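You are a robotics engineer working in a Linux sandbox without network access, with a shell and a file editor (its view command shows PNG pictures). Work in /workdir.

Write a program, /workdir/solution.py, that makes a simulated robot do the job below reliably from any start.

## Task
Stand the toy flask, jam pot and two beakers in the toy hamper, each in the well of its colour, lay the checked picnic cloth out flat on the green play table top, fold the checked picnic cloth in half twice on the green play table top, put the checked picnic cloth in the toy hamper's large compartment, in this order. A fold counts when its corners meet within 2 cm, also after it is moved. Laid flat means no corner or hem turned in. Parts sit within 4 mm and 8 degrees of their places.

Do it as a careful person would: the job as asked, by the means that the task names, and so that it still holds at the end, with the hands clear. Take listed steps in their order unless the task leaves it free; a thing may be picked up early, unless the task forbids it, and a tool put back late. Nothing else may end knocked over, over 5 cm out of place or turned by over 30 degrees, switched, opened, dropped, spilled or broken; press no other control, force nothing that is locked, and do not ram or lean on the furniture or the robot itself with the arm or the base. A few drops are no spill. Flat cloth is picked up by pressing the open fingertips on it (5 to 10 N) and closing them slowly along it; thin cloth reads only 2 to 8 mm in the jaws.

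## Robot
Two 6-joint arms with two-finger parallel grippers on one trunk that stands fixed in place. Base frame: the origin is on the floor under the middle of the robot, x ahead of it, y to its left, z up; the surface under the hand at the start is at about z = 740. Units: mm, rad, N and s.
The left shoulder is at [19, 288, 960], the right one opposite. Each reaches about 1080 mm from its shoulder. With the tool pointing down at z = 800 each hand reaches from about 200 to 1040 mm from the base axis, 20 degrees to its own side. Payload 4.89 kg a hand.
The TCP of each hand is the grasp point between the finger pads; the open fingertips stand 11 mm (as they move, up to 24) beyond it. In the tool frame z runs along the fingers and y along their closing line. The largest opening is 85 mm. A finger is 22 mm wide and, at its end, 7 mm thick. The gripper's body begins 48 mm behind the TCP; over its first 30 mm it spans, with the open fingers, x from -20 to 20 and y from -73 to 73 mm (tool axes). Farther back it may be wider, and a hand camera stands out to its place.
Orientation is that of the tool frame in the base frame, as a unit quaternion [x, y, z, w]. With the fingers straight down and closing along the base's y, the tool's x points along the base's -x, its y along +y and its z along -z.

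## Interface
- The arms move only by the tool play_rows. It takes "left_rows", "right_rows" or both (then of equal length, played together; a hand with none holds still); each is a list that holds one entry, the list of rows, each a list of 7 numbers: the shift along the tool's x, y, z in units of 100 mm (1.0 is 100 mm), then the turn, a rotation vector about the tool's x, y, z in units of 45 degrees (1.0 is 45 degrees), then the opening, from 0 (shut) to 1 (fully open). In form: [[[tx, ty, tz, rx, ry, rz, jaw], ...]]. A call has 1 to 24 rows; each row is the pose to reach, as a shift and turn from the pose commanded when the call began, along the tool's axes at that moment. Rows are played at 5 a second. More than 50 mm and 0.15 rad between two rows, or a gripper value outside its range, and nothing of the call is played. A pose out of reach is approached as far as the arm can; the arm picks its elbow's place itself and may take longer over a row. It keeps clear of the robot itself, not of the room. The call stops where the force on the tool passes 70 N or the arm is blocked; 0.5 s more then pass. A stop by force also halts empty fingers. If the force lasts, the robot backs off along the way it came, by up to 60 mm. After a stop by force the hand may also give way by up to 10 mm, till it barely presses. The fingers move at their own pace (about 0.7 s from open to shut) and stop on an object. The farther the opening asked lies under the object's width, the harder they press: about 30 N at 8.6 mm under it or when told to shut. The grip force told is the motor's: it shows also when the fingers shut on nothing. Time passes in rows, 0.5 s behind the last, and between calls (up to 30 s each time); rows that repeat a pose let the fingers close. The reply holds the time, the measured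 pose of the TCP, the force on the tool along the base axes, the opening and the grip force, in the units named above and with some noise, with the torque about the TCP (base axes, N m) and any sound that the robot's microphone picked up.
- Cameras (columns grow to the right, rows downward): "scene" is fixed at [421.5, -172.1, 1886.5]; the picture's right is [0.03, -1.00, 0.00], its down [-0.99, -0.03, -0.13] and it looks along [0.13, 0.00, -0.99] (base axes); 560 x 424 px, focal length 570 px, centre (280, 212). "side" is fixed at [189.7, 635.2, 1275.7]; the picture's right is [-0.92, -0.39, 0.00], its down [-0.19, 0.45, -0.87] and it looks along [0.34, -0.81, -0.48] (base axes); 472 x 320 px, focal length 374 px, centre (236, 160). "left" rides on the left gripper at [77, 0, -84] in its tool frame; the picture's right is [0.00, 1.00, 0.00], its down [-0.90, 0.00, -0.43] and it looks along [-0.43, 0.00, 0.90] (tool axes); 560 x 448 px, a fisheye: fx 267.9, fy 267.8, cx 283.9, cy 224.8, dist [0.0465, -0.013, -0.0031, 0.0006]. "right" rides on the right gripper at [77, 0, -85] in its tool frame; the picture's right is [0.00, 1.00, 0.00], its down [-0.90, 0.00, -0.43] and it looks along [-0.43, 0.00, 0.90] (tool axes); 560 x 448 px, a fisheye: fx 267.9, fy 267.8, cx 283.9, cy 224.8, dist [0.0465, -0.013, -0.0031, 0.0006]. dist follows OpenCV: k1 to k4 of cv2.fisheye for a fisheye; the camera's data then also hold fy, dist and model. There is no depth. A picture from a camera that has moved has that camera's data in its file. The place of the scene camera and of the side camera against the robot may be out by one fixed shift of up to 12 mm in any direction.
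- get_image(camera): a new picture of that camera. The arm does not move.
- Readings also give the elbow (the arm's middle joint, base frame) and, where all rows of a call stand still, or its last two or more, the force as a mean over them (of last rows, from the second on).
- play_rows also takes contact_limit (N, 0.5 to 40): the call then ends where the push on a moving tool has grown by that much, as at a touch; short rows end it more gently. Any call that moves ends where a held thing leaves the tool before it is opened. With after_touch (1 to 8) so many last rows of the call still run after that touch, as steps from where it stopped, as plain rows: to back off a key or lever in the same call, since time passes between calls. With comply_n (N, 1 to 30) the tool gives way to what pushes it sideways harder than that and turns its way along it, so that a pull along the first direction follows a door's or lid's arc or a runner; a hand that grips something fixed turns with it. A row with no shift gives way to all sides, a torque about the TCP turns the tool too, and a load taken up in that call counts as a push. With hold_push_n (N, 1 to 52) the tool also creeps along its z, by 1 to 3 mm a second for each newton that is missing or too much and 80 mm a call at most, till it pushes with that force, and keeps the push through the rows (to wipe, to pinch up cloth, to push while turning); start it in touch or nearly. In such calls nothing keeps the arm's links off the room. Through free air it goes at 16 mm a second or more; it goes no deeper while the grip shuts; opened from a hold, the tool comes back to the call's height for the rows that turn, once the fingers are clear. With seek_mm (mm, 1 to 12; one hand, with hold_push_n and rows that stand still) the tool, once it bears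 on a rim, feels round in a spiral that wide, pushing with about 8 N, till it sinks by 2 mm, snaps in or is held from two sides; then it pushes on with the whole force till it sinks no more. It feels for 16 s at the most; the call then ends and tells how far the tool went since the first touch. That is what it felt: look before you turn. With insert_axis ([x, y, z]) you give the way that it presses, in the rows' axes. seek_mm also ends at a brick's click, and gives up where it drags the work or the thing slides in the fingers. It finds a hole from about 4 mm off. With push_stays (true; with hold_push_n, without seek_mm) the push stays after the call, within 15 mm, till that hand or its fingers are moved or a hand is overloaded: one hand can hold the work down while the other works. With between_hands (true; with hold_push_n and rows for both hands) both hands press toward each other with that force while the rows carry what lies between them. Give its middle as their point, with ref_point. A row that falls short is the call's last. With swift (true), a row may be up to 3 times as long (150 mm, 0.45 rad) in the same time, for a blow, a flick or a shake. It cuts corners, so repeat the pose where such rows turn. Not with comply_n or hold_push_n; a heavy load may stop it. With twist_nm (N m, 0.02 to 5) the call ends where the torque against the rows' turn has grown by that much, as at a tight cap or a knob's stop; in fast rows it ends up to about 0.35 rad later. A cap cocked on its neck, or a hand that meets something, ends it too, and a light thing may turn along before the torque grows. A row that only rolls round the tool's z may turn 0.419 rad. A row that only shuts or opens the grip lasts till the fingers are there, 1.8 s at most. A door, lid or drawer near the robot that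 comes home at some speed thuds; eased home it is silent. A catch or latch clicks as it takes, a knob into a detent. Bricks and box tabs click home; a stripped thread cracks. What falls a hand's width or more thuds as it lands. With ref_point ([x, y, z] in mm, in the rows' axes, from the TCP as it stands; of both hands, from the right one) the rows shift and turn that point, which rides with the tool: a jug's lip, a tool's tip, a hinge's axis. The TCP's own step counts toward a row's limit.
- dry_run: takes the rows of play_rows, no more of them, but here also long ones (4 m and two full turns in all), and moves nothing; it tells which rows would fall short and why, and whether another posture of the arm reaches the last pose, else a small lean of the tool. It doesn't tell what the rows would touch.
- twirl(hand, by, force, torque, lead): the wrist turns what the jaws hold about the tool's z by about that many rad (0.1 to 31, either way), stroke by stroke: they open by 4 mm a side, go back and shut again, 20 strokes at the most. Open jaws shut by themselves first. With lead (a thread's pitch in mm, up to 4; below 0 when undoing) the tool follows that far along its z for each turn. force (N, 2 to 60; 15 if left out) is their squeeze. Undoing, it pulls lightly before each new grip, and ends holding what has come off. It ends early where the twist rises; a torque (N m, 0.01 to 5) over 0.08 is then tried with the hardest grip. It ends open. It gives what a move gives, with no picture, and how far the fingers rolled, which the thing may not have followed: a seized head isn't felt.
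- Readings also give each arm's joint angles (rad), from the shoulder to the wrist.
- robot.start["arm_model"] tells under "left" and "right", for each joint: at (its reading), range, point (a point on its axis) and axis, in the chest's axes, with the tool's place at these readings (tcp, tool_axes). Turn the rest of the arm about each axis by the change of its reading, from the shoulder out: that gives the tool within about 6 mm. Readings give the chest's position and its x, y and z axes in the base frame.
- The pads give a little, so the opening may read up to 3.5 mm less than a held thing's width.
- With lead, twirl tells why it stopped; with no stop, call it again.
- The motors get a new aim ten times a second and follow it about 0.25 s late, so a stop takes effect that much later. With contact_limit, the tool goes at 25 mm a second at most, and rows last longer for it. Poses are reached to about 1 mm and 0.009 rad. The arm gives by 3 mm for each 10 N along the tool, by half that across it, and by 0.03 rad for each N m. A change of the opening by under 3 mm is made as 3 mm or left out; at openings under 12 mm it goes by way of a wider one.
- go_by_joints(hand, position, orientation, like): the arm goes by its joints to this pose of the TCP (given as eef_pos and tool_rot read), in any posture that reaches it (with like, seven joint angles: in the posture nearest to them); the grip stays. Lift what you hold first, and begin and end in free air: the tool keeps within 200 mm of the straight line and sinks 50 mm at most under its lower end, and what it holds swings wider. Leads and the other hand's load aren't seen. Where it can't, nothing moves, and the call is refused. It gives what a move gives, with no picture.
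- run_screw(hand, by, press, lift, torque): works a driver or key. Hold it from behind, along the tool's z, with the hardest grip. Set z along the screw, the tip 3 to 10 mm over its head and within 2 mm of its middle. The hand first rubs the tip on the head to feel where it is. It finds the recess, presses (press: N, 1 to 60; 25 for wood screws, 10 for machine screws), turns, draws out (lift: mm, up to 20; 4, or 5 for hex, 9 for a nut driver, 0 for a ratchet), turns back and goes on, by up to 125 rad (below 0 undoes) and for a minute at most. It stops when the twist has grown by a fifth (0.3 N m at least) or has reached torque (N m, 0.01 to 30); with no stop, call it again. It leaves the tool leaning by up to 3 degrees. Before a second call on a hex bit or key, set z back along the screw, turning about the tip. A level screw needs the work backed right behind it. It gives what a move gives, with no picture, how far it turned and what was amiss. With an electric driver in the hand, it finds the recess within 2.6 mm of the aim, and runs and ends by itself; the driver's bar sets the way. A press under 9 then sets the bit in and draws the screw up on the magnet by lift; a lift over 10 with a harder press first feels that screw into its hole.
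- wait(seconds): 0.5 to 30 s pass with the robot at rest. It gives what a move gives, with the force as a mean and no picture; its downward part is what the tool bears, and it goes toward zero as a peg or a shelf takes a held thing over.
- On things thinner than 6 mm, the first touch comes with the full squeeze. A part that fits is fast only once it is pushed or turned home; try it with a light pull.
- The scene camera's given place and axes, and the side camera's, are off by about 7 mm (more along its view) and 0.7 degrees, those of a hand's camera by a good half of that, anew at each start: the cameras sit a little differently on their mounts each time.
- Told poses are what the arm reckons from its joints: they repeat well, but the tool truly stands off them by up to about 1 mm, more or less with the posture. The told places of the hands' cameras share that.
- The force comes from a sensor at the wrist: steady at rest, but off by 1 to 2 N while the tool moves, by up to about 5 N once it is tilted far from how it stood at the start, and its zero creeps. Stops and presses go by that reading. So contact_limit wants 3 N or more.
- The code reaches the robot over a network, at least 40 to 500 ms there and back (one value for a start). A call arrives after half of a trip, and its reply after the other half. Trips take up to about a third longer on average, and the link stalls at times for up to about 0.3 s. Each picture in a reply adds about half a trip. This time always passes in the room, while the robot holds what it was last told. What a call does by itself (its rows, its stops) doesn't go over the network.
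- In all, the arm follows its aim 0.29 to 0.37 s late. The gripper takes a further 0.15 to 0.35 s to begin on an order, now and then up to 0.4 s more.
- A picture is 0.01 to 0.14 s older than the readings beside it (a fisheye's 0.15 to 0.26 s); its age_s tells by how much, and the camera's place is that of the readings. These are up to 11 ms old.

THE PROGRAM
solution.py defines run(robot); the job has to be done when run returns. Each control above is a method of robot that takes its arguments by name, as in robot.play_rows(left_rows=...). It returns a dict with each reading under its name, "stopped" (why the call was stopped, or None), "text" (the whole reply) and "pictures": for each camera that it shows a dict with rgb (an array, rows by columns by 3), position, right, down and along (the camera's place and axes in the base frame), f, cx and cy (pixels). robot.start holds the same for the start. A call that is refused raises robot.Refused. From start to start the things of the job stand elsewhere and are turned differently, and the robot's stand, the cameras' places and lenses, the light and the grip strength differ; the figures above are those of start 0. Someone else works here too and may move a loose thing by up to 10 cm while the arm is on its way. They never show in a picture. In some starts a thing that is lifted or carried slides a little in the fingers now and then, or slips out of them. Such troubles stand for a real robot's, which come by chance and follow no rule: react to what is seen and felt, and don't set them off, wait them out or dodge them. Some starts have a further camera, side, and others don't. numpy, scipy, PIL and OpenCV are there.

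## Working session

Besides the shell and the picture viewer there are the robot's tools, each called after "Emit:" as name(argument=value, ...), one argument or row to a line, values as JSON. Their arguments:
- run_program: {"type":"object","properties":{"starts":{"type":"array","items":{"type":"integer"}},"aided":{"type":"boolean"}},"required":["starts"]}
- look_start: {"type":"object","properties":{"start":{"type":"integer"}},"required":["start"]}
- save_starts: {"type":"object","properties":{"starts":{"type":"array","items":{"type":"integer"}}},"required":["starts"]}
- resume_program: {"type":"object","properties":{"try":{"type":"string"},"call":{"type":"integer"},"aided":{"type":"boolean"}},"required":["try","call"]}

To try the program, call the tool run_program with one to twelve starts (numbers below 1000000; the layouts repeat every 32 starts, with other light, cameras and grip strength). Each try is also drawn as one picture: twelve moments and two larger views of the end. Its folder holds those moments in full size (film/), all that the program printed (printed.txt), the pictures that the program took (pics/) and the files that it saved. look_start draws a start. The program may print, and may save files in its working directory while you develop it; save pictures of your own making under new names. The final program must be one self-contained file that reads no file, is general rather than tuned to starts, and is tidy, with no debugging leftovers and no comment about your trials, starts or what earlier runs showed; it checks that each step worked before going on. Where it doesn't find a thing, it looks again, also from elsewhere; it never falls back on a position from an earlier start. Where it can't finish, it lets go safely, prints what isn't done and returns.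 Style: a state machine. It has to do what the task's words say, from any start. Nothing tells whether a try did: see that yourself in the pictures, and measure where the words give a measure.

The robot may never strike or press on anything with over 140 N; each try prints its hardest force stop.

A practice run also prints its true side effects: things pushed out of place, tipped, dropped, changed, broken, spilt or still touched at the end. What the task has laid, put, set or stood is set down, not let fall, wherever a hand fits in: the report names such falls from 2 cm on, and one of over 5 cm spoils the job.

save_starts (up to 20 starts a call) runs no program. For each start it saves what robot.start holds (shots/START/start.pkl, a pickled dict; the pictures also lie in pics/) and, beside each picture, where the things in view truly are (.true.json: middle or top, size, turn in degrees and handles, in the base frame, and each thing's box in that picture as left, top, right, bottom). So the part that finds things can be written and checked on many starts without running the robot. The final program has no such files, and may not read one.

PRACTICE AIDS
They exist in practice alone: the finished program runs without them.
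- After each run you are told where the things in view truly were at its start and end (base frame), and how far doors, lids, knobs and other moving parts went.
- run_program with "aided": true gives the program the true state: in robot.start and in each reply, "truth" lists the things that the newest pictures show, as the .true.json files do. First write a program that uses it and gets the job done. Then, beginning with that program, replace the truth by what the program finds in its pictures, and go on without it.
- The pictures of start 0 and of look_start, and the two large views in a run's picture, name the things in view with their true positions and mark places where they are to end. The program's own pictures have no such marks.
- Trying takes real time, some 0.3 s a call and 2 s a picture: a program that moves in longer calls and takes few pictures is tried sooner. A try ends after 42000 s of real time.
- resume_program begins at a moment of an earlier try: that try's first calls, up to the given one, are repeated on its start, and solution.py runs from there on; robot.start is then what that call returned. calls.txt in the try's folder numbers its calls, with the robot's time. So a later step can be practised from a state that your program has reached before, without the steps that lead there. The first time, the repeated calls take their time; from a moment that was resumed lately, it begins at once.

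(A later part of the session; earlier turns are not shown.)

```bash
cd /workdir/dev; cat p6*.py
```

```text
# ---------------------------------------------------------------------------------------- the job

class State(Enum):
    SURVEY = "find the table and the hamper"
    STAND_TOYS = "stand the toys in their wells"
    SEE_CLOTH = "see how the cloth lies"
    LAY_FLAT = "lay the cloth out flat"
    SMOOTH = "smooth the cloth"
    UNCURL = "turn a corner of the cloth out"
    FOLD_ONCE = "fold the cloth in half"
    SLIDE = "slide the folded cloth to the table's edge"
    FOLD_TWICE = "fold the cloth in half again"
    PACK = "put the cloth in the hamper"
    CHECK = "make sure that the hamper is packed"
    DONE = "done"


class HeldToy(namedtuple("HeldToy", "toy foot axis")):
    """A toy in the right hand: its foot and its axis in the tool's axes, from the tip."""

    @classmethod
    def of(cls, sighting, pose):
        return cls(sighting.toy, (sighting.level(0) - pose.tip) @ pose.rot, sighting.axis @ pose.rot)

    def seen_from(self, pose):
        axis = pose.rot @ self.axis
        return Sighting(self.toy, pose.tip + pose.rot @ self.foot + axis * self.toy.height / 2, axis)

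    def standing(self, foot, yaw, tilt=0.0):
        """The hand's pose, or poses, that hold the toy with its foot there, upright or tilted."""
        lean = np.arctan2(-self.axis[0], -self.axis[2])
        pose = Pose(foot, yaw, (lean - np.sign(lean) * tilt) * heading(yaw), 2 * self.toy.radius - 5)
        return pose.shifted(-pose.rot @ self.foot)

    def lying(self, spot, top_bearing):
        """The hand's pose, or poses, that lay the toy on its side at the spot."""
        return self.standing(spot + self.toy.radius * UP, wrap(top_bearing + np.pi * (self.axis[0] > 0)), np.pi / 2)


class Job:
    """The state machine: each state's method looks, acts once and returns the next state."""

    MOST_VISITS = {State.SURVEY: 8, State.STAND_TOYS: 24, State.SEE_CLOTH: 250, State.LAY_FLAT: 40, State.SMOOTH: 70,
                   State.UNCURL: 50, State.SLIDE: 30}
    MOST_TROUBLES_IN_A_ROW, TROUBLES_BEFORE_REFOLDING = 9, 3
    TOY_CARRY_Z = TABLE_Z + 63

    def __init__(self, robot):
        self.arms = Arms(robot)
        self.first_views = [View(picture, np.zeros(6)) for name, picture in robot.start["pictures"].items() if name != "side"]
        self.room = self.cloth = self.cloth_place = None
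        self.toy_taken_at = None
        self.tried, self.shares, self.smoothed, self.uncurled = [], [], [], []
        self.folds_begun, self.cloth_steps_done = 0, 0
        self.overrun, self.lengths = -1.0, None
        self.visits = Counter()

    def work(self):
        state, troubles = State.SURVEY, Counter()
        while state is not State.DONE:
            self.visits[state] += 1
            if self.visits[state] > self.MOST_VISITS.get(state, 10) or troubles[state] >= self.MOST_TROUBLES_IN_A_ROW:
                break
            if state is not State.SEE_CLOTH: print("==", state.name)  #DBG
            try:
                troubles[state], state = 0, getattr(self, state.name.lower())()
            except Trouble as trouble:
                print(f"While trying to {state.value}: {trouble}")
                self.let_go()
                if state not in (State.SURVEY, State.STAND_TOYS):
                    troubles[state] += 1
                    if troubles[state] % self.TROUBLES_BEFORE_REFOLDING == 0:
                        self.folds_begun = 0
                    state = State.SEE_CLOTH
        self.let_go()

    def steps_left(self):
        toys_stand = self.room and len(self.room.stood) == len(TOYS)
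        cloth_steps = [State.LAY_FLAT, State.FOLD_ONCE, State.FOLD_TWICE, State.PACK]
        return [State.STAND_TOYS] * (not toys_stand) + cloth_steps[self.cloth_steps_done:]

    # ------------------------------------------------------------------------------------ moving about

    def travel(self, goals, height=TRAVEL_Z):
        stations = self.room.way(self.arms.poses(), goals, height)
        if stations is None:
            raise Trouble("there is no free way for the hands")
        self.arms.move(*stations)

    def look_at(self, point, *viewpoint):
        self.travel({LEFT: PARKED[LEFT], RIGHT: self.room.viewpoint(point, *viewpoint)})
        return self.arms.look()

    def lift(self, hands, height, opening):
        """Opens the hands, so that neither finger sinks, and draws them back along their fingers."""
        poses = {hand: pose.but(opening=opening).shifted(max(opening - pose.opening, 0) / 2 * abs(pose.rot[2, 1]) * UP)
                 for hand, pose in self.arms.poses(hands).items()}
        with suppress(Trouble):
            self.arms.move(poses, {}, {hand: pose.shifted(-height * pose.rot[:, 2]) for hand, pose in poses.items()}, step=20)

    def let_go(self):
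        """Puts down whatever the hands hold and takes them out of the way."""
        for step in (self.put_toy_back, self.put_cloth_down, self.open_hands, lambda: self.travel(PARKED)):
            try:
                if self.room:
                    step()
            except Trouble as trouble:
                print(f"While letting go: {trouble}")

    def open_hands(self):
        shut = [hand for hand in HANDS if self.arms.asked[hand] < 40]
        if shut:
            self.lift(shut, 20, 44.0)

    # ------------------------------------------------------------------------------------ the room

    def survey(self):
        """Finds the table and the hamper, and from the wells how the right camera sits on its mount."""
        views, self.first_views = self.first_views or [self.arms.look(name) for name in ("scene", *HANDS)], None
        table = find_table(views)
        hampers = [(view, find_hamper(view, table)) for view in views] if table else []
        hampers = [(norm(view.position - at(found.origin, TABLE_Z)), found) for view, found in hampers if found]
        if not hampers:
            self.arms.move({hand: pose.shifted((-25, 25, 25)) for hand, pose in self.arms.poses().items()})
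            raise Trouble("the table and the hamper are not in sight")
        self.room = room = Room(table, min(hampers, key=lambda entry: entry[0])[1])
        sights = []
        for spot, distance, yaw in (((WELL_ROW_X, 0), 215, -0.4), ((WELL_ROW_X, 0), 215, 1.9), ((0, -60), 340, 1.57)):
            view = self.look_at(at(room.hamper.world(spot), WELL_RIM_Z), distance + 15 * (self.visits[State.SURVEY] - 1), yaw)
            room.hamper = find_hamper(view, table) or room.hamper
            sights.append((view, room.hamper))
        self.arms.mount_error, room.hamper = calibrate(sights, room.hamper)
        overview = self.look_at(at(table.world((-40, -100)), TABLE_Z), 440)
        closer = find_table([overview, *(view for view, _ in sights)])
        room.table = closer if closer and norm(closer.origin - table.origin) < 50 else table
        KEEP.update(cal=self.arms.mount_error, hamper=tuple(room.hamper))  #DBG
        return State.STAND_TOYS

    def follow_hamper(self, view):
        """Takes over the hamper's place from its wells, else from its outline; tells whether it was moved far."""
        room = self.room
        wells = {toy: find_well(view, toy, room.hamper) for toy in TOYS if toy not in room.stood}
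        if all(found is None for found in wells.values()):
            wells = {toy: self.seat_of(toy, view) for toy in room.stood}
        shifts = [found[:2] - room.hamper.world(toy.well) for toy, found in wells.items() if found is not None]
        print("hamper", np.round(shifts, 1).tolist())  #DBG
        if shifts:
            shift = np.median(shifts, axis=0)
            room.hamper = Frame(room.hamper.origin + shift * ramp(norm(shift), 0.0, 2.0), room.hamper.yaw)
            return False
        seen = find_hamper(view, room.table)
        if seen is None:
            raise Trouble("the hamper is not in sight")
        print("hamper outline", seen.origin - room.hamper.origin, np.degrees(seen.yaw - room.hamper.yaw).round(1))  #DBG
        moved = norm(seen.origin - room.hamper.origin) + 100 * abs(seen.yaw - room.hamper.yaw) > 8
        if moved:
            room.hamper = seen
        return moved

    # ------------------------------------------------------------------------------------ the toys

    def stand_toys(self):
        waiting = [toy for toy in TOYS if toy not in self.room.stood]
        if not waiting:
            return State.SEE_CLOTH
        toy = min(waiting, key=lambda toy: self.visits[toy] // 4)
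        self.visits[toy] += 1
        if toy not in self.room.loose:
            self.search_toy(toy)
        elif self.room.loose[toy].upright:
            self.put_in_well(self.room.loose.pop(toy))
        else:
            self.stand_up(self.room.loose.pop(toy))
        return State.STAND_TOYS

    def search_toy(self, wanted):
        """Looks from one place after another till the toy is seen, noting the other toys on the way."""
        room = self.room
        room.loose = {}
        for spot, yaw, aslant in (((20, -180), 1.57, 0.42), ((0, 0), 0.1, 0.1), ((40, -180), 0.0, 0.42), ((190, -40), 0.0, 0.3),
                                  ((-40, -420), 0.0, 0.3), ((180, -420), 0.0, 0.3), ((0, 0), 1.57, 0.42)):
            view = self.look_at(at(room.hamper.world(spot), WELL_RIM_Z), 330, yaw, aslant)
            if aslant < 0.2:
                self.follow_hamper(view)
                room.stood += [toy for toy in TOYS if toy not in room.stood and self.is_in_well(toy, view)]
            found = [find_toy(view, toy, room.table, room.hamper) for toy in TOYS if toy not in (*room.stood, *room.loose)]
            room.loose.update({sighting.toy: sighting for sighting in found if sighting})
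            if wanted in (*room.stood, *room.loose):
                return
        raise Trouble(f"the {wanted.name} is not in sight")

    def seat_of(self, toy, view):
        """The toy's middle, if the view shows it standing in its well; else None."""
        expected = self.room.in_well(toy)
        seen = expected.fitted(view, LEVEL_AXES)
        print("in well", toy.name, norm(seen.middle - expected.middle).round(1), round(seen.likeness(view, view.colour(toy.colour)), 2))  #DBG
        if norm(seen.middle - expected.middle) < 5 and seen.likeness(view, view.colour(toy.colour)) > 0.6:
            return seen.middle
        return None

    def is_in_well(self, toy, view):
        return self.seat_of(toy, view) is not None

    def toy_grip(self, sighting, purposes):
        """The best pose to take the toy in, and a function that gives the pose to put it down in once it is held.

        Each purpose gives a choice of such poses for a held toy; the first that can be served is taken.
        """
        room, toy = self.room, sighting.toy
        away = bearing(sighting.middle - ARM_BASE[RIGHT])
        turns = np.arange(-2.4, 2.5, 0.2) if sighting.upright else wrap(bearing(sighting.axis) - away + np.array([0, np.pi]))
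        yaw, lean = (grid.ravel() for grid in np.meshgrid(away + turns, np.arange(-1.1, 1.11, 0.1)))
        grips = Pose(sighting.level(toy.grip_at), yaw, lean[:, None] * heading(yaw), 2 * toy.radius + 18)
        grips = grips.shifted((10 if sighting.upright else 6) * grips.rot[..., 2])
        slack = np.minimum(room.slack(RIGHT, grips), room.slack(RIGHT, grips.shifted(70 * UP)))
        ideal = np.zeros(2) if sighting.upright else -np.pi / 4 * sighting.axis[:2]
        costs = 2 * norm(grips.lean - ideal) + 0.1 * np.abs(yaw - np.pi / 2) - ramp(slack, 0, 15)
        for places, index in product(purposes, sorted(np.flatnonzero(slack > 0), key=costs.__getitem__)[:80]):
            ends = places(HeldToy.of(sighting, grips[index]))
            free = np.minimum(room.slack(RIGHT, ends.shifted(4 * UP)), room.slack(RIGHT, ends.shifted(60 * UP))) > 0
            if free.any():
                return grips[index], lambda held: places(held)[tuple(np.argwhere(free)[0])]
        raise Trouble(f"the {toy.name} can't be reached")

    def take_toy(self, sighting, *purposes):
        """Takes the toy, looking again from above it and once more before the jaws shut."""
        arms, toy = self.arms, sighting.toy
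        for _ in range(3):
            grip, place = self.toy_grip(sighting, purposes)
            self.travel({RIGHT: grip.shifted(UP * (toy.height - toy.grip_at + 35))})
            seen, sighting = sighting, find_toy(arms.look(), toy, self.room.table, self.room.hamper)
            if sighting is None or sighting.upright != seen.upright:
                raise Trouble(f"the {toy.name} is not where it was")
            if norm(sighting.level(0) - seen.level(0)) < 5:
                break
        grip = grip.shifted(sighting.middle - seen.middle)
        touched = arms.move({RIGHT: grip.but(tip=at(grip.tip, arms.pose(RIGHT).tip[2] - 10))}, {RIGHT: grip}, contact_limit=6)
        view = arms.look()
        seen = sighting.fitted(view, LEVEL_AXES)
        print("take", toy.name, "lean %.1f" % norm(grip.lean), seen.middle - sighting.middle, round(seen.likeness(view, view.colour(toy.colour)), 2))  #DBG
        if touched or norm(seen.middle - sighting.middle) > 4 or seen.likeness(view, view.colour(toy.colour)) < 0.5:
            raise Trouble(f"the {toy.name} is not between the jaws")
        self.toy_taken_at = grip.but(opening=2 * toy.radius - 5)
        arms.move({RIGHT: self.toy_taken_at}, hold=2)
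        if abs(arms.width(RIGHT) - 2 * toy.radius) > 3.8:
            raise Trouble(f"the jaws did not shut on the {toy.name}")
        return HeldToy.of(seen.fitted(arms.look(), LEVEL_AXES), arms.pose(RIGHT)), place

    def after_sliding(self, held, view):
        """The held toy as it now sits in the jaws."""
        pose = self.arms.pose(RIGHT)
        seen = held.seen_from(pose).fitted(view, np.eye(3), pose.rot[:, 1])
        if seen.likeness(view, view.colour(held.toy.colour)) < 0.4:
            raise Trouble(f"the {held.toy.name} has shifted in the jaws")
        now = HeldToy.of(seen, pose)
        print("slid", now.foot - held.foot, (now.axis - held.axis)[0] * 57 // 1)  #DBG
        return now if norm((now.foot - held.foot) / (2.0, 2.0, 3.0)) > 1 else held

    def put_in_well(self, sighting):
        arms, room, toy = self.arms, self.room, sighting.toy
        turns = np.array([1.57, 1.3, 1.85, -1.57])
        held, place = self.take_toy(sighting, lambda held: held.standing(room.in_well(toy).level(0), room.hamper.yaw + turns))
        above = (self.TOY_CARRY_Z - HAMPER_FLOOR_Z) * UP
        for reach in (1.3, 2.6, 2.0):
            for _ in range(3):
                beside = place(held).shifted(above + at(48 * heading(room.hamper.yaw), 0))
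                self.travel({RIGHT: room.reaching(RIGHT, beside)}, beside.tip[2])
                view = arms.look()
                if not self.follow_hamper(view):
                    break
            held = self.after_sliding(held, view)
            if self.feel_for_well(place(held), above, reach):
                break
        else:
            raise Trouble(f"the {toy.name} does not go into its well")
< truncated lines 278-641 >
...cloth, which turns a curl over, and presses that flat."""
        corner = self.curls()[0]
        self.uncurled.append(corner)
        outward = unit(corner - self.cloth.centre)
        found = self.strokes([corner - 58 * outward], [52 * outward])
        if not found:
            return self.flattening_step()
        above, ends = found
        self.reach_cloth(above)
        low, ends = (shifted(station, dict.fromkeys(HANDS, -3.5 * UP)) for station in (above, ends))
        self.arms.move(low, {}, ends, step=5, hold=1)
        if self.room.table.beyond(TABLE_HALF, corner) < 0:
            self.arms.move(ends, hold=6, hold_push_n=5)
        print("swept", TID(corner - 8 * outward), int(-self.cloth.depth(corner)), [(round(self.arms.pose(h).tip[2] - 740, 1), round(float(norm(ends[h].lean)), 1)) for h in ends])  #DBG
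        self.lift(ends, 40, 0.0)
        return State.SEE_CLOTH

    def strokes(self, spots, shifts):
        """Poses of shut fingertips just above one or two spots of the cloth and their poses after the shifts, or None."""
        room, line = self.room, bearing(spots[1] - spots[0] if len(spots) == 2 else shifts[0])
        sites = [[Site(at(spot, TABLE_Z + 8), line + skew, 0.2 * abs(skew)) for skew in (0, -0.8, 0.8, 1.57)] for spot in spots]
        ways = [grips for hands in permutations(HANDS, len(spots)) for grips in room.grips(dict(zip(hands, sites)), 0.0)]
        for poses in map(poses_of, sorted(ways, key=lambda grips: sum(grip.cost for grip in grips.values()))):
            ends = {hand: room.reaching(hand, poses[hand].shifted(at(shift, 0))) for hand, shift in zip(poses, shifts)}
            if room.is_clear({**PARKED, **poses}, [ends]) and room.way(self.arms.poses(), poses, TRAVEL_Z):
                return poses, ends
        return None

    # ------------------------------------------------------------------------------------ folding and packing

    def fold_once(self):
        """Lifts the cloth by a ridge along one of its middle lines, so that its halves hang together, and lays it."""
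        plans = []
        for left, right in zip(self.cloth.middles, np.roll(self.cloth.middles, 2, axis=0)):
            start, inward = Frame((left + right) / 2, bearing(left_of(right - left))), 15 * unit(right - left)
            sites = [[Site(at(spot, TABLE_Z + 8), start.yaw, 0.0)] for spot in (left + inward, right - inward)]
            ways = [way for order in permutations(sites) for way in self.room.grips(dict(zip(HANDS, order)), FOLD_PINCH)]
            plans.append(self.room.plan_on_table(ways, start, FOLD_HOLD))
        plan = min(filter(None, plans), key=lambda plan: plan.cost, default=None)
        if plan is None:
            return State.LAY_FLAT
        print("plan cost %.1f swing %.1f lead %d" % (plan.cost, plan.swing, np.degrees(plan.goal.yaw)), plan.goal.origin, "end leans", [round(float(norm(p.lean)), 1) for p in plan.lay[-1].values()])  #DBG
        self.pinch(plan.grips, 8, upright=True)
        self.carry(plan.carry[:1], 22)
        self.carry(plan.carry[1:], 22)
        self.folds_begun, self.cloth_place = 1, plan.goal.world((-CLOTH_SIDE / 4, 0))
        self.arms.move(*plan.lay, step=21)
        self.lift(HANDS, 35, 30.0)
        return State.SEE_CLOTH

    def is_folded(self, cloth, folds):
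        """Layers that lie askew on each other make the outline larger than its share of the cloth's sides."""
        parts = np.roll([1.0, 0.5, 1.0, 0.5], cloth.sides.argmax()) if folds == 1 else 0.5
        excess = cloth.sides / parts - CLOTH_SIDE
        overhangs = self.room.table.beyond(TABLE_HALF, cloth.box).max() > 0
        return (cloth.unevenness < (24 if overhangs else 18) and excess.max() < (24 if folds == 1 else 34)
                and excess.min() > (-90 if overhangs else -28 if folds == 1 else -46))

    def is_neat(self, cloth, folds):
        """A fresh fold is held to a closer outline, and may not bulge as it does where a layer has been left behind."""
        bulge = cloth.bulge(self.look_beside(), 2 if folds == 1 else 40)
        print("neat", folds, round(float(bulge), 1))  #DBG
        if folds == 1:
            return bulge < 13.5 and cloth.unevenness < 14
        return bulge < 8.5 and cloth.unevenness < 12 and cloth.sides.max() < 159.5

    @property
    def overhang(self):
        """How far the end that is taken next may stand out over the table's edge without drooping much."""
        return FOLD_OVERHANG if self.cloth_steps_done == 3 else OPEN_END_OVERHANG

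    def cloth_frame(self):
        """The frame in the middle of the folded cloth, with x away from the end that is taken next, and its half size."""
        box = self.cloth.box
        halves = side_middles(box) - box.mean(axis=0)
        ahead = np.argmax((self.cloth_steps_done == 2) * norm(halves) + 0.1 * halves @ heading(self.room.table.yaw))
        return Frame(box.mean(axis=0), bearing(halves[ahead])), norm(halves[[ahead, ahead - 1]])

    def next_route(self, strip):
        """The cost and the stations of the next step for cloth that lies so, and how far it is drawn in on the way."""
        room = self.room
        if self.cloth_steps_done == 3:
            place = Frame(room.table.local(room.compartment.origin), room.hamper.yaw - room.table.yaw)
            return *room.stations(partial(strip.packing, place)), 0
        for drawn in (0, 50, 95):
            cost, route = room.stations(partial(strip.folding, drawn))
            if cost < 1.5:
                break
        return cost + drawn / 250, route, drawn

    def strip(self):
        """The folded cloth in the table's frame. An overhanging end doesn't show well, so it goes by the earlier lengths."""
        seen = Strip.of(self.room.table.local(self.cloth.box))
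        if self.lengths is None or seen.overhang.max() < -3:
            return seen
        return seen._replace(near=seen.far + unit(seen.near - seen.far) * self.lengths[:, None])

    def is_lined_up(self):
        """The cloth lies square to the near edge with its end close by, at a place that suits the next step."""
        strip = self.strip()
        short = (self.overhang - strip.overhang.mean(), 0)
        print("edge", self.room.table.world((-250, 0)), "overhang", strip.overhang, self.lengths)  #DBG
        return (abs(self.cloth_frame()[0].yaw - self.room.table.yaw) < 0.12 and short[0] < 50
                and strip.overhang.max() < (-3 if self.lengths is None else self.overhang + 4.5)
                and self.next_route(strip._replace(near=strip.near - short, far=strip.far - short))[0] < 2)

    def slide(self):
        """Lines the folded cloth up with the near edge; once it is, pushes its end out as far as it bears itself."""
        room, strip = self.room, self.strip()
        start, half = self.cloth_frame()
        if self.is_lined_up():
            self.lengths = norm(strip.far - strip.near)
            start = start._replace(yaw=room.table.yaw + bearing(left_of(strip.near[1] - strip.near[0])))
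            places = [room.table.local(start.origin) - (self.overhang - self.overrun - strip.overhang.mean(), 0)]
        else:
            if self.lengths is not None:
                self.overrun = float(np.clip(strip.overhang.mean() - self.overhang, 0, 3))
            self.lengths = None
            corners = (half + (0, 4)) * list(product((-1, 1), repeat=2)) + (half[0] - self.overhang - TABLE_HALF[0], 0)
            costs = {y: self.next_route(Strip.of(corners + (0, y)))[0] for y in (0, -20, 15, 30, 45, -40, -70, -110)}
            places = [(half[0] + 12 - TABLE_HALF[0], y) for y in sorted(costs, key=lambda y: costs[y] + abs(y) / 300)
                      if costs[y] < 2]
        stations, place = self.sliding_plan(start, half[0] - 50 if self.cloth_steps_done == 2 else 0, places)
        print("slide", np.array(place), start.origin - room.table.world(place), round(float(start.yaw), 2), [" ".join("%d" % round(10 * norm(s[h].lean)) for s in stations) for h in stations[0]])  #DBG
        self.reach_cloth({hand: pose.shifted(2 * UP) for hand, pose in stations[0].items()})
        self.arms.move(*[stations[0]] * 5, *stations, step=14 if self.lengths is None else 7, hold=1, hold_push_n=7)
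        self.cloth_place = room.table.world((half[0] - TABLE_HALF[0], place[1]))
        self.lift(stations[0], 30, 65.0)
        return State.SEE_CLOTH

    def sliding_plan(self, start, spread, places):
        """The stations of the best slide to one of the places, and that place; with no spread one hand does it."""
        room, plans = self.room, []
        for place, beside in product(places, (0, 35) if spread else (0,)):
            spots, goal = list({(-spread, beside), (spread, beside)}), Frame(room.table.world(place), room.table.yaw)
            for yaw in (start.yaw, start.yaw - 2 * np.pi * np.sign(start.yaw) / len(spots)):
                plans += [(*way, place) for way in room.slides(spots, start._replace(yaw=yaw), goal)]
            if any(cost < 1.5 for cost, *_ in plans):
                break
        if not plans:
            raise Trouble("the cloth is out of the hands' reach")
        return min(plans, key=lambda plan: plan[0])[1:]

    def scoop(self, route):
        """Takes the overhanging end by its side edges, close to the table; on a miss the hands go back the way they came."""
        arms, ahead = self.arms, at(heading(self.room.table.yaw), 0)
        above, back, close, *low = route.enter
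        print("slant", [(round(float(norm(p.lean)), 1), round(float(np.arcsin(unit(p.lean) @ ahead[:2])), 2), round(float(p.yaw), 1)) for p in above.values()])  #DBG
        self.reach_cloth(above)
        if arms.move(back, step=6, contact_limit=5):
            arms.move(above, step=8)
            raise Trouble("a finger has come down on the table's edge")
        shifts = {hand: self.feel_edge(hand, close[hand], ahead) for hand in HANDS}
        close, beside, under, *shut = (shifted(station, shifts) for station in (close, *low, *route.shut))
        if arms.move(beside, under, step=5, contact_limit=10):
            self.room.flattest_scoop = max(min(norm(pose.lean) for pose in under.values()) - 0.1, 0.6)
            arms.move(close, back, above, step=8)
            raise Trouble("a hand has met the table")
        PICS(self, "under")  #DBG
        self.lengths = None
        arms.move(*shut, hold=2)
        PICS(self, "shut")  #DBG
        if min(map(arms.width, HANDS)) < (1.4 if self.cloth_steps_done == 2 else 2.5):
            with suppress(Trouble):
                arms.move(*shut[::-1], under)
            arms.move(under, beside, back, above, step=8)
            raise Trouble("the jaws have missed a layer of the cloth")

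    def feel_edge(self, hand, pose, ahead):
        """The shift that puts the hand's lower finger as close to the table's edge as the pose means it to be."""
        gap = GRIP_OFF_EDGE - FINGER_HALF_WIDTH
        touched = self.arms.move({hand: pose.shifted((gap + 11) * ahead)}, step=1.2, hold=1, contact_limit=4)
        reached = (self.arms.pose(hand).tip - pose.tip) @ ahead
        print("felt", hand, touched, "x %.1f off %.1f" % (self.arms.pose(hand).tip[0] + 11, reached - gap), self.arms.readings[hand + "_contact_force"])  #DBG
        shift = np.clip(reached - gap - 0.5, -6, 8) * touched * ahead
        self.arms.move({hand: pose.shifted(shift)})
        return shift

    def release(self, leave, hands):
        leave = [{hand: station[hand] for hand in hands} for station in leave]
        with suppress(Trouble):
            self.arms.move(leave[0], hold=2)
        self.arms.move(leave[1], {}, {}, *leave[2:], step=8)

    def fold_twice(self):
        """Turns the near end over onto the far one, looking halfway where the far corners have slid to.

        A finger that is drawn out would drag the cloth along, so the other hand holds or pins it meanwhile.
        """
        table, strip = self.room.table, self.strip()
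        _, route, drawn = self.next_route(strip)
        self.scoop(route)
        self.carry(route.lift, 15)
        expected = -drawn * heading(table.yaw)
        shifts = dict(zip(HANDS, at(self.cloth.slid(self.arms.look(), table.world(strip.far), expected) - expected, 0)))
        print("up", drawn, TS())  #DBG
        self.folds_begun = 2
        self.cloth_place = table.world(strip.far.mean(axis=0) - (drawn + CLOTH_SIDE / 4, 0))
        land, leave = ([shifted(station, shifts) for station in part] for part in (route.land, route.leave))
        self.carry(land, 15)
        PICS(self, "down")  #DBG
        self.release(leave, [LEFT])
        PICS(self, "half")  #DBG
        above, close, pressing = ({LEFT: land[-1][LEFT].shifted(at(rotated((-14, -14), table.yaw), rise))} for rise in (35, 5, -13))
        self.arms.move(above, close, step=14)
        self.arms.move(pressing, step=2.5, contact_limit=4)
        print("pin", round(self.arms.pose(LEFT).tip[2] - 740, 1), self.arms.readings["left_contact_force"])  #DBG
        self.release(leave, [RIGHT])
        self.arms.move(above, step=14)
        return State.SEE_CLOTH

    def pack(self):
        """Lifts the cloth by its last fold, which leaves the corners undisturbed, and lays it in the hamper."""
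        self.see_hamper()
        cost, route, _ = self.next_route(self.strip())
        if np.isinf(cost):
            raise Trouble("there is no free way into the hamper")
        self.scoop(route)
        self.carry(route.lift[:1] * 3 + route.lift[1:-1], 16)
        self.carry(route.lift[-1:] * 2, 22)
        self.cloth_place = self.room.compartment.origin
        self.carry(route.land, 15)
        PICS(self, "down")  #DBG
        self.release(route.leave, HANDS)
        return State.CHECK

    def see_hamper(self):
        for _ in range(3):
            view = self.look_at(at(self.room.hamper.origin, HAMPER_FLOOR_Z), 300)
            if not self.follow_hamper(view):
                break
        return view

    def check(self):
        room, view = self.room, self.see_hamper()
        room.stood = [toy for toy in TOYS if room.in_well(toy).likeness(view, view.colour(toy.colour)) > 0.35]
        cloth = Cloth(view, room.table, room.hamper, HAMPER_FLOOR_Z + 6)
        print("END", TS(), [round(room.in_well(toy).likeness(view, view.colour(toy.colour)), 2) for toy in TOYS], *(("share %.2f" % cloth.share, cloth.sides.round(), "unev %.1f" % cloth.unevenness, room.compartment.local(cloth.centre)) if cloth.seen else ()))  #DBG
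        if len(room.stood) < len(TOYS):
            return State.STAND_TOYS
        inside = cloth.seen and room.compartment.beyond(COMPARTMENT_HALF, cloth.outline).max() < 8
        if inside and self.is_folded(cloth, 2) and cloth.bulge(self.look_beside(), 40) < 10:
            self.cloth_steps_done = 4
            return State.DONE
        self.folds_begun = 0
        return State.SEE_CLOTH


def run(robot):
    job = Job(robot)
    job.work()
    if job.steps_left():
        print("Not done: " + "; ".join(step.value for step in job.steps_left()) + ".")
```

```bash
cd /workdir/dev; sed -n 276,645p p6_job.py
```

```text
        else:
            raise Trouble(f"the {toy.name} does not go into its well")
        self.release_toy()
        if self.is_in_well(toy, arms.look()):
            room.stood.append(toy)

    def feel_for_well(self, seated, above, reach):
        """Lowers the toy gently, on the spot and then that far round it, till it sinks past the well's rim."""
        arms, rim = self.arms, (WELL_RIM_Z + 5 - HAMPER_FLOOR_Z) * UP
        arms.move({RIGHT: seated.shifted(above)}, {RIGHT: seated.shifted(rim + 4 * UP)}, step=25)
        for offset in (np.zeros(2), *reach * heading(np.arange(5) * 0.8 * np.pi + reach)):
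            aim = seated.shifted(at(offset, 0))
            arms.move({RIGHT: aim.shifted(rim)}, {}, {RIGHT: aim.shifted(-6 * UP)}, step=5, contact_limit=4)
            print("set", arms.pose(RIGHT).tip - seated.tip)  #DBG
            if arms.pose(RIGHT).tip[2] < seated.tip[2] + 7:
                return True
            arms.move({RIGHT: aim.shifted(rim)})
        return False

    def stand_up(self, sighting):
        """Stands a fallen toy on a bare part of the table; where that is out of reach, first lays it more handily."""
        room = self.room
        view = self.look_at(sighting.middle, 260)
        sighting = find_toy(view, sighting.toy, room.table, room.hamper)
        if sighting is None or sighting.upright:
            return
        grid = Map(room.table, TABLE_HALF - 20, 5.0)
        bare = np.pad(view.sample([view.green], grid.points)[0] > 0.5, 1).astype(np.uint8)
        spots = grid.points[::5, ::5][cv2.distanceTransform(bare, cv2.DIST_L2, 3)[1:-1:5, 1:-1:5] * grid.pitch > 55]
        spots = spots[np.argsort(norm(spots - sighting.middle) + norm(spots[:, :2] - HANDY_PLACE))[:12], None]
        yaws = np.array([0.0, 0.6, -0.6, 1.2, -1.2, 1.8, -1.8, 2.4, -2.4])
        homeward = bearing(ARM_BASE[RIGHT] - sighting.middle) + yaws[:5]
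        held, place = self.take_toy(sighting, lambda held: held.standing(spots, yaws), lambda held: held.lying(spots, homeward))
        self.travel({RIGHT: place(held).shifted(25 * UP)})
        self.toy_taken_at = place(self.after_sliding(held, self.arms.look()))
        self.put_toy_back()

    def put_toy_back(self):
        place, self.toy_taken_at = self.toy_taken_at, None
        if place and self.arms.width(RIGHT) > place.opening + 1:
            if norm((self.arms.pose(RIGHT).tip - place.tip)[:2]) > 15:
                self.travel({RIGHT: place.shifted(20 * UP)}, TRAVEL_Z + 15)
            self.arms.move({RIGHT: place.shifted(6 * UP)}, {RIGHT: place.shifted(-8 * UP)}, step=5, contact_limit=4)
            self.release_toy()

    def release_toy(self):
        self.toy_taken_at = None
        pose = self.arms.pose(RIGHT).but(opening=self.arms.width(RIGHT) + 9)
        self.arms.move({RIGHT: pose}, {}, {RIGHT: pose.shifted(60 * UP)}, step=25)

    # ------------------------------------------------------------------------------------ handling the cloth

    def see_cloth(self):
        """Looks at the cloth and chooses the step that its shape calls for."""
        room = self.room
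        self.cloth = cloth = self.find_cloth(360 if self.folds_begun else 440)
        if self.folds_begun == 2 and room.hamper.beyond(HAMPER_HALF, cloth.centre) < 0:
            return State.CHECK
        for folds in range(self.folds_begun, 0, -1):
            if self.is_folded(cloth, folds) and (self.cloth_steps_done > folds or self.is_neat(cloth, folds)):
                self.cloth_steps_done = 1 + folds
                ready = self.strip().overhang.min() > self.overhang - 5 and self.is_lined_up()
                return (State.FOLD_TWICE, State.PACK)[folds - 1] if ready else State.SLIDE
        self.folds_begun, self.cloth_steps_done = 0, 0
        return self.flattening_step()

    def find_cloth(self, distance):
        """The cloth as it lies now, seen whole from above."""
        room = self.room
        for spot in room.table.world([(-40, -150), (0, 130), (100, -250), (-150, -250), (150, 200)]):
            for _ in range(3):
                view = self.look_at(at(spot if self.cloth_place is None else self.cloth_place, TABLE_Z), distance)
                room.table = find_near_edge(view, room.table)
                cloth = Cloth(view, room.table, room.hamper)
                self.cloth_place = cloth.centre if cloth.seen else None
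                print("SEE", TS(), *(("share %.2f" % cloth.share, cloth.whole, cloth.sides.round(), "unev %.1f" % cloth.unevenness) if cloth.seen else ()))  #DBG
                if not cloth.seen or cloth.whole:
                    break
                distance += 40
            if cloth.seen:
                return cloth
        raise Trouble("the cloth is not in sight")

    def look_beside(self):
        """A second view from a little beside the last one, to tell heights by."""
        poses = self.arms.pose(RIGHT).shifted(at(90 * heading(np.pi * np.array([0.5, -0.5, 1.0, 0.0])), 0))
        self.travel({RIGHT: poses[np.argmax(np.minimum(self.room.slack(RIGHT, poses), 2 * Room.SPARE))]})
        return self.arms.look()

    def holding(self):
        return [hand for hand in HANDS if self.arms.asked[hand] == 0 and self.arms.width(hand) > 0.4]

    def reach_cloth(self, poses):
        """Takes the hands to the cloth and, if it lies spread or folded, makes sure that it is still there."""
        self.travel(poses)
        if self.cloth.unevenness < 14 and self.cloth.has_moved(self.arms.look()):
            raise Trouble("the cloth has been moved")

    def pinch(self, grips, push, upright=False):
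        """Presses the open fingertips on the cloth and shuts them slowly, so that a ridge rises between them.

        For a ridge that stays upright, the jaws clamp it only once the fingertips are just off the table.
        """
        arms = self.arms
        self.reach_cloth(poses_of(grips))
        for wider in (0, 8, 16):
            opening = wider + float(max(grip.pose.opening for grip in grips.values()))
            if wider:
                arms.move(*({hand: grip.pose.but(opening=opening).shifted(rise * UP) for hand, grip in grips.items()}
                            for rise in (10, 10, 0)))
            openings = [opening] * 5 + list(np.linspace(opening, 12, int(opening) // 6)[1:]) + [0.0] * 2 * (not upright)
            now = arms.poses(grips)
            with suppress(Trouble):
                arms.move(*({hand: now[hand].but(opening=jaw).shifted(grip.shift * (1 - jaw / opening))
                             for hand, grip in grips.items()} for jaw in openings), hold_push_n=push + wider / 4)
            W = [arms.width(hand) for hand in grips]  #DBG
            eased = {hand: pose.shifted((2 + ARM_GIVE * push) * UP) for hand, pose in arms.poses(grips).items()}
            with suppress(Trouble):
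                arms.move(eased, {hand: pose.but(opening=0.0) for hand, pose in eased.items()}, step=3, hold=1)
            print("pinched", W, [(hand[0], arms.width(hand), round(arms.pose(hand).tip[2] - 740, 1), round(float(norm(grips[hand].pose.lean)), 1)) for hand in grips])  #DBG
            grips = {hand: grip for hand, grip in grips.items() if hand not in self.holding()}
            if not grips:
                return
        raise Trouble("the pinch missed the cloth")

    def carry(self, stations, step, **options):
        self.arms.move(*stations, step=step, hold=1, **options)
        if len(self.holding()) < len(stations[0]):
            raise Trouble("the cloth has slipped out of the jaws")

    def open_out(self, outward, stroke):
        """Opens the jaws while they press on the cloth, which spreads the ridge; the hands give way outward."""
        poses, openings = self.arms.poses(outward), np.array([13, 13, 13, 13, 13, 20, 27, 34, 41, 48, 48])
        stations = [{hand: pose.but(opening=jaw).shifted(at(stroke * jaw / openings[-1] * heading(outward[hand]), 0))
                     for hand, pose in poses.items()} for jaw in openings]
        self.arms.move(stations[0], hold=1)
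        self.arms.move(*stations[1:], hold_push_n=5)
        print("opened", [(round(self.arms.pose(h).tip[2] - 740, 1), self.arms.readings[h + "_contact_force"][2]) for h in outward])  #DBG
        self.lift(outward, 40, openings[-1])

    def lay(self, plan):
        self.arms.move(*plan.lay[:-1], step=30)
        self.arms.move(plan.lay[-1], step=8)
        SNAP(self, "laid")  #DBG
        outward = {hand: grip.outward + plan.swing for hand, grip in plan.grips.items()}
        self.tried = [np.array([plan.lay[-1][hand].tip[:2] + 60 * heading(way) for hand, way in outward.items()])]
        self.cloth_place = plan.goal.world((-CLOTH_SIDE / 2, 0))
        self.smoothed, self.uncurled = [], []
        self.open_out(outward, CORNER_HOLD.stroke)

    def put_cloth_down(self):
        """Lowers lifted cloth onto the table; a hand that has lost its hold goes along."""
        arms, room = self.arms, self.room
        for attempt in range(3):
            poses = arms.poses()
            tips = np.array([poses[hand].tip for hand in self.holding()]).reshape(-1, 3)
            if np.all(tips[:, 2] < TABLE_Z + 25):
                return
            ways = ([{hand: room.reaching(hand, poses[hand].shifted(shift)) for hand in HANDS if arms.asked[hand] == 0}
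                     for shift in shifts] for shifts in room.ways_down(tips))
            for stations in islice((way for way in ways if room.is_clear(poses, way)), attempt, attempt + 1):
                self.cloth_place = next(iter(stations[-1].values())).tip[:2]
                with suppress(Trouble):
                    arms.move(*stations, step=25)

    # ------------------------------------------------------------------------------------ laying it flat

    def lay_flat(self):
        cloth = self.cloth
        self.shares.append(cloth.share)
        stuck = len(self.shares) > 3 and max(self.shares[-3:]) < min(self.shares[-4] + 0.05, 0.85)
        best = (-np.inf,)
        choices = [(promise - self.drawbacks(corners), corners) for promise, corners in self.choices(cloth, stuck)]
        for promise, corners in sorted(choices, key=lambda choice: -choice[0]):
            if promise > best[0]:
                for plan in self.spreading_plans(cloth, corners):
                    best = max(best, (promise - 0.25 * plan.cost, plan, corners), key=lambda entry: entry[0])
        if len(best) == 1:
            raise Trouble("no corner of the cloth can be reached")
        _, plan, corners = best
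        print("CHOSE", [(TID(k.point), int(np.degrees(k.angle)), round(k.sureness, 1)) for k in corners], "d %d" % norm(corners[0].point - corners[-1].point), "merit %.1f cost %.1f swing %.1f lead %d" % (best[0], plan.cost, plan.swing, np.degrees(plan.goal.yaw)), "out", [int(np.degrees(wrap(g.outward + plan.swing - plan.goal.yaw))) for g in plan.grips.values()], "of", [(TID(k.point), round(k.sureness, 1)) for k in cloth.corners if k.sureness > .2 or TID(k.point) != "-"])  #DBG
        self.tried.append(np.array([corner.point for corner in corners]))
        self.pinch(plan.grips, 6)
        self.carry(plan.carry[:1], 38)
        if cloth.share < 0.75:
            self.shake(plan.grips, plan.goal.yaw - plan.swing)
        self.carry(plan.carry[1:], 38)
        if len(corners) == 1:
            self.shares = []
        elif not self.is_taut_hem(corners):
            plan = self.stretch(plan, corners)
        self.lay(plan)
        return State.SEE_CLOTH

    def is_true_hem(self, corners):
        return corners[1].sureness > 0.5 or self.cloth.share > 0.75

    def is_taut_hem(self, corners):
        """Two corners have no slack between them if they are a side's length apart, or nearly so on smoothed cloth."""
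        least = 0.87 if self.cloth.share > 0.85 else 0.97
        return norm(corners[0].point - corners[1].point) > least * CLOTH_SIDE and corners[1].sureness > 0.5

    def is_wide(self, cloth):
        """Small ripples spoil the folds, so at first the outline has to hold the whole area of the cloth."""
        return cloth.share > 1.005 - 0.015 * ramp(self.visits[State.LAY_FLAT], 8, 20)

    def is_flat(self, cloth):
        """The outline is the whole square out to its corners, and no stripe is missing along any side."""
        return (self.is_wide(cloth) and cloth.unevenness < 15 and not self.turned_corners(cloth) and np.all(np.abs(cloth.sides - CLOTH_SIDE) < 11)
                and all(cloth.stripes_along(side)[1][-1] > CLOTH_SIDE - 1 for side in range(4)))

    def turned_corners(self, cloth, least=9.5):
        """The corners of the outline's box that the cloth falls short of by that much."""
        return [corner for corner in cloth.box if -cloth.depth(corner) > least]

    def choices(self, cloth, stuck):
        """Corners to take, singly or in pairs with the truer one first, each choice with how much it promises.

        Hung by one corner, a heap comes down as a kite with its side corners tucked under. Hung by its apex and a
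        shoulder, the kite comes down with a whole hem showing, and hung by the ends of that hem it comes down flat.
        """
        doubled = cloth.share < 0.6 and cloth.unevenness < 26
        for corner in cloth.corners:
            yield 0.15 + 0.6 * corner.sureness + norm(corner.point - cloth.centre) / 600 - 0.8 * ramp(cloth.share, 0.4, 0.5), (corner,)
        if stuck or doubled:
            return
        length, shoulders = cloth.shoulders()
        for apex, shoulder, width in shoulders:
            yield ramp(length / CLOTH_SIDE, 1.0, 1.17) * (1.3 + width / 200), (apex, shoulder)
        for pair in permutations(cloth.corners, 2):
            other, surer = sorted(pair, key=lambda corner: corner.sureness)
            span = norm(surer.point - other.point) / CLOTH_SIDE
            if 0.55 < span < 1.1:
                trust = 1.0 + surer.sureness + 0.8 * other.sureness + 0.5 * ramp(span, 0.93, 0.99)
                yield cloth.hem_between(*pair) * ramp(span, 0.35, 0.9) * trust, (surer, other)

    def drawbacks(self, corners):
        """What speaks against a choice: it has just been made, or it holds corners that are turned in.

        The table's edge combs out only the hem that trails, so the hems of a spread cloth take turns at that.
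        """
        spread = self.cloth.share > 0.8
        repeats = sum(len(points) == len(corners) and all(norm(points - corner.point).min() < 45 + 25 * spread for corner in corners)
                      for points in self.tried)
        turned = sum(norm(corner.point - point) < 45 for corner, point in product(corners, self.turned_corners(self.cloth)))
        return 1.1 * repeats + 0.5 * turned if spread else 0.6 * repeats

    def spreading_plans(self, cloth, corners):
        room, origin = self.room, np.mean([corner.point for corner in corners], axis=0)
        if len(corners) == 1:
            start, hold = Frame(origin, bearing(-corners[0].sides.sum(axis=0))), CORNER_HOLD
        else:
            line = corners[0].point - corners[1].point
            start = Frame(origin, bearing(left_of(line) * (1 if left_of(line) @ (origin - cloth.centre) > 0 else -1)))
            span = max(norm(line), CLOTH_SIDE)
            hold = hem_hold(span, 0.0, start.local(corners[0].point)[1], self.is_true_hem(corners))
            if not self.is_taut_hem(corners):
                hold = hold._replace(widen=span - norm(line), dip=0.0)
        for order in permutations(corners):
            sites = {hand: corner_sites(cloth, corner, room.hamper, start.yaw, len(corners) == 2)
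                     for hand, corner in zip((RIGHT, LEFT), order)}
            plan = room.plan_on_table(room.grips(sites, CORNER_PINCH), start, hold)
            if plan:
                yield plan

    def shake(self, hands, lead):
        """Shakes the hanging cloth, well above the toys, so that its bunches fall open."""
        poses = self.arms.poses(hands)
        for rise, way in product((90, 40), (-1, 1)):
            low, high = ({hand: self.room.reaching(hand, pose.shifted(shift)) for hand, pose in poses.items()}
                         for shift in (rise * UP, at(way * 70 * heading(lead), rise + 80)))
            if self.room.is_clear(self.arms.poses(), [low, high]):
                SNAP(self, "unshaken")  #DBG
                self.carry([low], 38)
                self.carry([high, high, low, low] * 3 + [high, low] * 3 + [low] * 2, 130, swift=True)
                self.carry([poses], 20)
                SNAP(self, "shaken")  #DBG
                return

    def stretch(self, plan, corners):
        """Draws the hands apart till the held edge is taut, which tells its length, and plans anew how to lay it."""
        arms, room, poses = self.arms, self.room, self.arms.poses()
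        line = poses[LEFT].tip - poses[RIGHT].tip
        for span, left_part in product(CLOTH_SIDE * np.array([1.16, 1.05, 0.95, 0.85]), (0.5, 0.2, 0.8)):
            wider = unit(line) * max(span - norm(line), 0)
            apart = {hand: room.reaching(hand, poses[hand].shifted(wider * part))
                     for hand, part in zip(HANDS, (left_part, left_part - 1))}
            if room.is_clear(poses, [apart]):
                break
        else:
            raise Trouble("there is no room to stretch the cloth")
        closer = {hand: pose.shifted(-SIDE[hand] * 8 * unit(line)) for hand, pose in poses.items()}
        if room.is_clear(poses, [closer]):
            arms.move(closer)
        taut = arms.move(apart, step=4, contact_limit=3.5)
        poses = arms.poses()
        line, middle = poses[LEFT].tip - poses[RIGHT].tip, (poses[LEFT].tip + poses[RIGHT].tip) / 2
        print("stretched", taut, int(norm(line)), int(span), [arms.width(hand) for hand in HANDS]); SNAP(self, "taut")  #DBG
        if len(self.holding()) < 2 or not taut and norm(line) > 1.1 * CLOTH_SIDE:
            raise Trouble("the hands do not hold one edge of the cloth")
        arms.move({hand: pose.shifted(-SIDE[hand] * 4 * unit(line)) for hand, pose in poses.items()})
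        grips = {hand: Grip(arms.pose(hand), grip.outward + plan.swing) for hand, grip in plan.grips.items()}
        start = Frame(middle[:2] + 20 * heading(plan.goal.yaw), plan.goal.yaw)
        span = norm(line) + sum(10 + 3 * grip.draw for grip in plan.grips.values())
        surer_side = left_of(heading(plan.goal.yaw - plan.swing)) @ (corners[0].point - corners[1].point)
        hold = hem_hold(span, 0.0, surer_side, self.is_true_hem(corners))._replace(lead=plan.goal.yaw, keenness=0.25)
        if better := room.plan_on_table([grips], start, hold):
            self.carry(better.carry, 30)
            return better
        excess = max(norm(plan.lay[0][LEFT].tip - plan.lay[0][RIGHT].tip) - norm(line) + 8, 0)
        lay = [shifted(station, {hand: -SIDE[hand] * excess / 2 * unit(line) for hand in HANDS}) for station in plan.lay]
        if not room.is_clear(arms.poses(), lay):
            raise Trouble("there is no room to lay the cloth")
        return plan._replace(lay=lay)

    def flaws(self):
        """The sides of a spread cloth that are yet to be drawn taut, each as its two ends and a shift for the whole.

        Ridges shorten a side. A hem at the table's edge is drawn in by the opposite side.
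        """
        cloth, table = self.cloth, self.room.table
        if cloth.share < 0.78 or cloth.unevenness > 32:
            return []
        ends = np.stack([cloth.tips, np.roll(cloth.tips, -1, axis=0)], axis=1)
        lengths = np.clip(norm(ends[:, 1] - ends[:, 0]), cloth.sides - 4, cloth.sides)
        flaws = [(ends[side], np.zeros(2)) for side in np.argsort(lengths) if lengths[side] < CLOTH_SIDE - (9 if self.is_wide(cloth) else 4)]
        if table.local(cloth.outline)[:, 0].min() < 4 - TABLE_HALF[0]:
            flaws.insert(0, (ends[table.local(ends.mean(axis=1))[:, 0].argmax()], 30 * heading(table.yaw)))
        pulls = 2 if cloth.share > 0.9 else 1
        return [flaw for flaw in flaws if sum(norm(flaw[0].mean(axis=0) - place) < 80 for place in self.smoothed) < pulls]

    def curls(self):
        """The corners of a spread cloth that fall short and are yet to be swept out."""
        if self.cloth.share < 0.92 or self.cloth.unevenness > 32:
            return []
        return [corner for corner in self.turned_corners(self.cloth, 6.0)
                if all(norm(corner - place) > 80 for place in self.uncurled)]

    def flattening_step(self):
        if self.flaws():
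            return State.SMOOTH
        if self.curls():
            return State.UNCURL
        self.cloth_steps_done = int(self.is_flat(self.cloth))
        return State.FOLD_ONCE if self.cloth_steps_done else State.LAY_FLAT

    def smooth(self):
        """Presses a fingertip on each end of a side, or else of a line farther in, and draws the two apart."""
        (one, other), shift = self.flaws()[0]
        cloth, middle, along = self.cloth, (one + other) / 2, unit(other - one)
        self.smoothed.append(middle)
        for inset in (16, 40, 70, 100):
            line = middle + inset * unit(cloth.centre - middle) + np.arange(-170, 171)[:, None] * along
            line = line[[cloth.depth(point) > 0 for point in line]]
            stroke = max(CLOTH_SIDE + 8 - len(line), 8) / 2 * along
            if found := self.strokes(line[[9, -10]], (shift - stroke, shift + stroke)):
                poses, apart = found
                self.reach_cloth(poses)
                self.arms.move(*[poses] * 6, apart, step=3, hold=1, hold_push_n=5)
                print("pulled", [TID(p) for p in (one, other)], int(norm(other - one)), inset, int(norm(shift)), [(round(self.arms.pose(h).tip[2] - 740, 1), round(float(norm(poses[h].lean)), 1)) for h in HANDS])  #DBG
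                self.lift(HANDS, 40, 0.0)
                return State.SEE_CLOTH
        return self.flattening_step()

    def uncurl(self):
        """Sweeps a fingertip out to a corner, just above the cloth, which turns a curl over, and presses that flat."""
        corner = self.curls()[0]
        self.uncurled.append(corner)
        outward = unit(corner - self.cloth.centre)
        found = self.strokes([corner - 58 * outward], [52 * outward])
```

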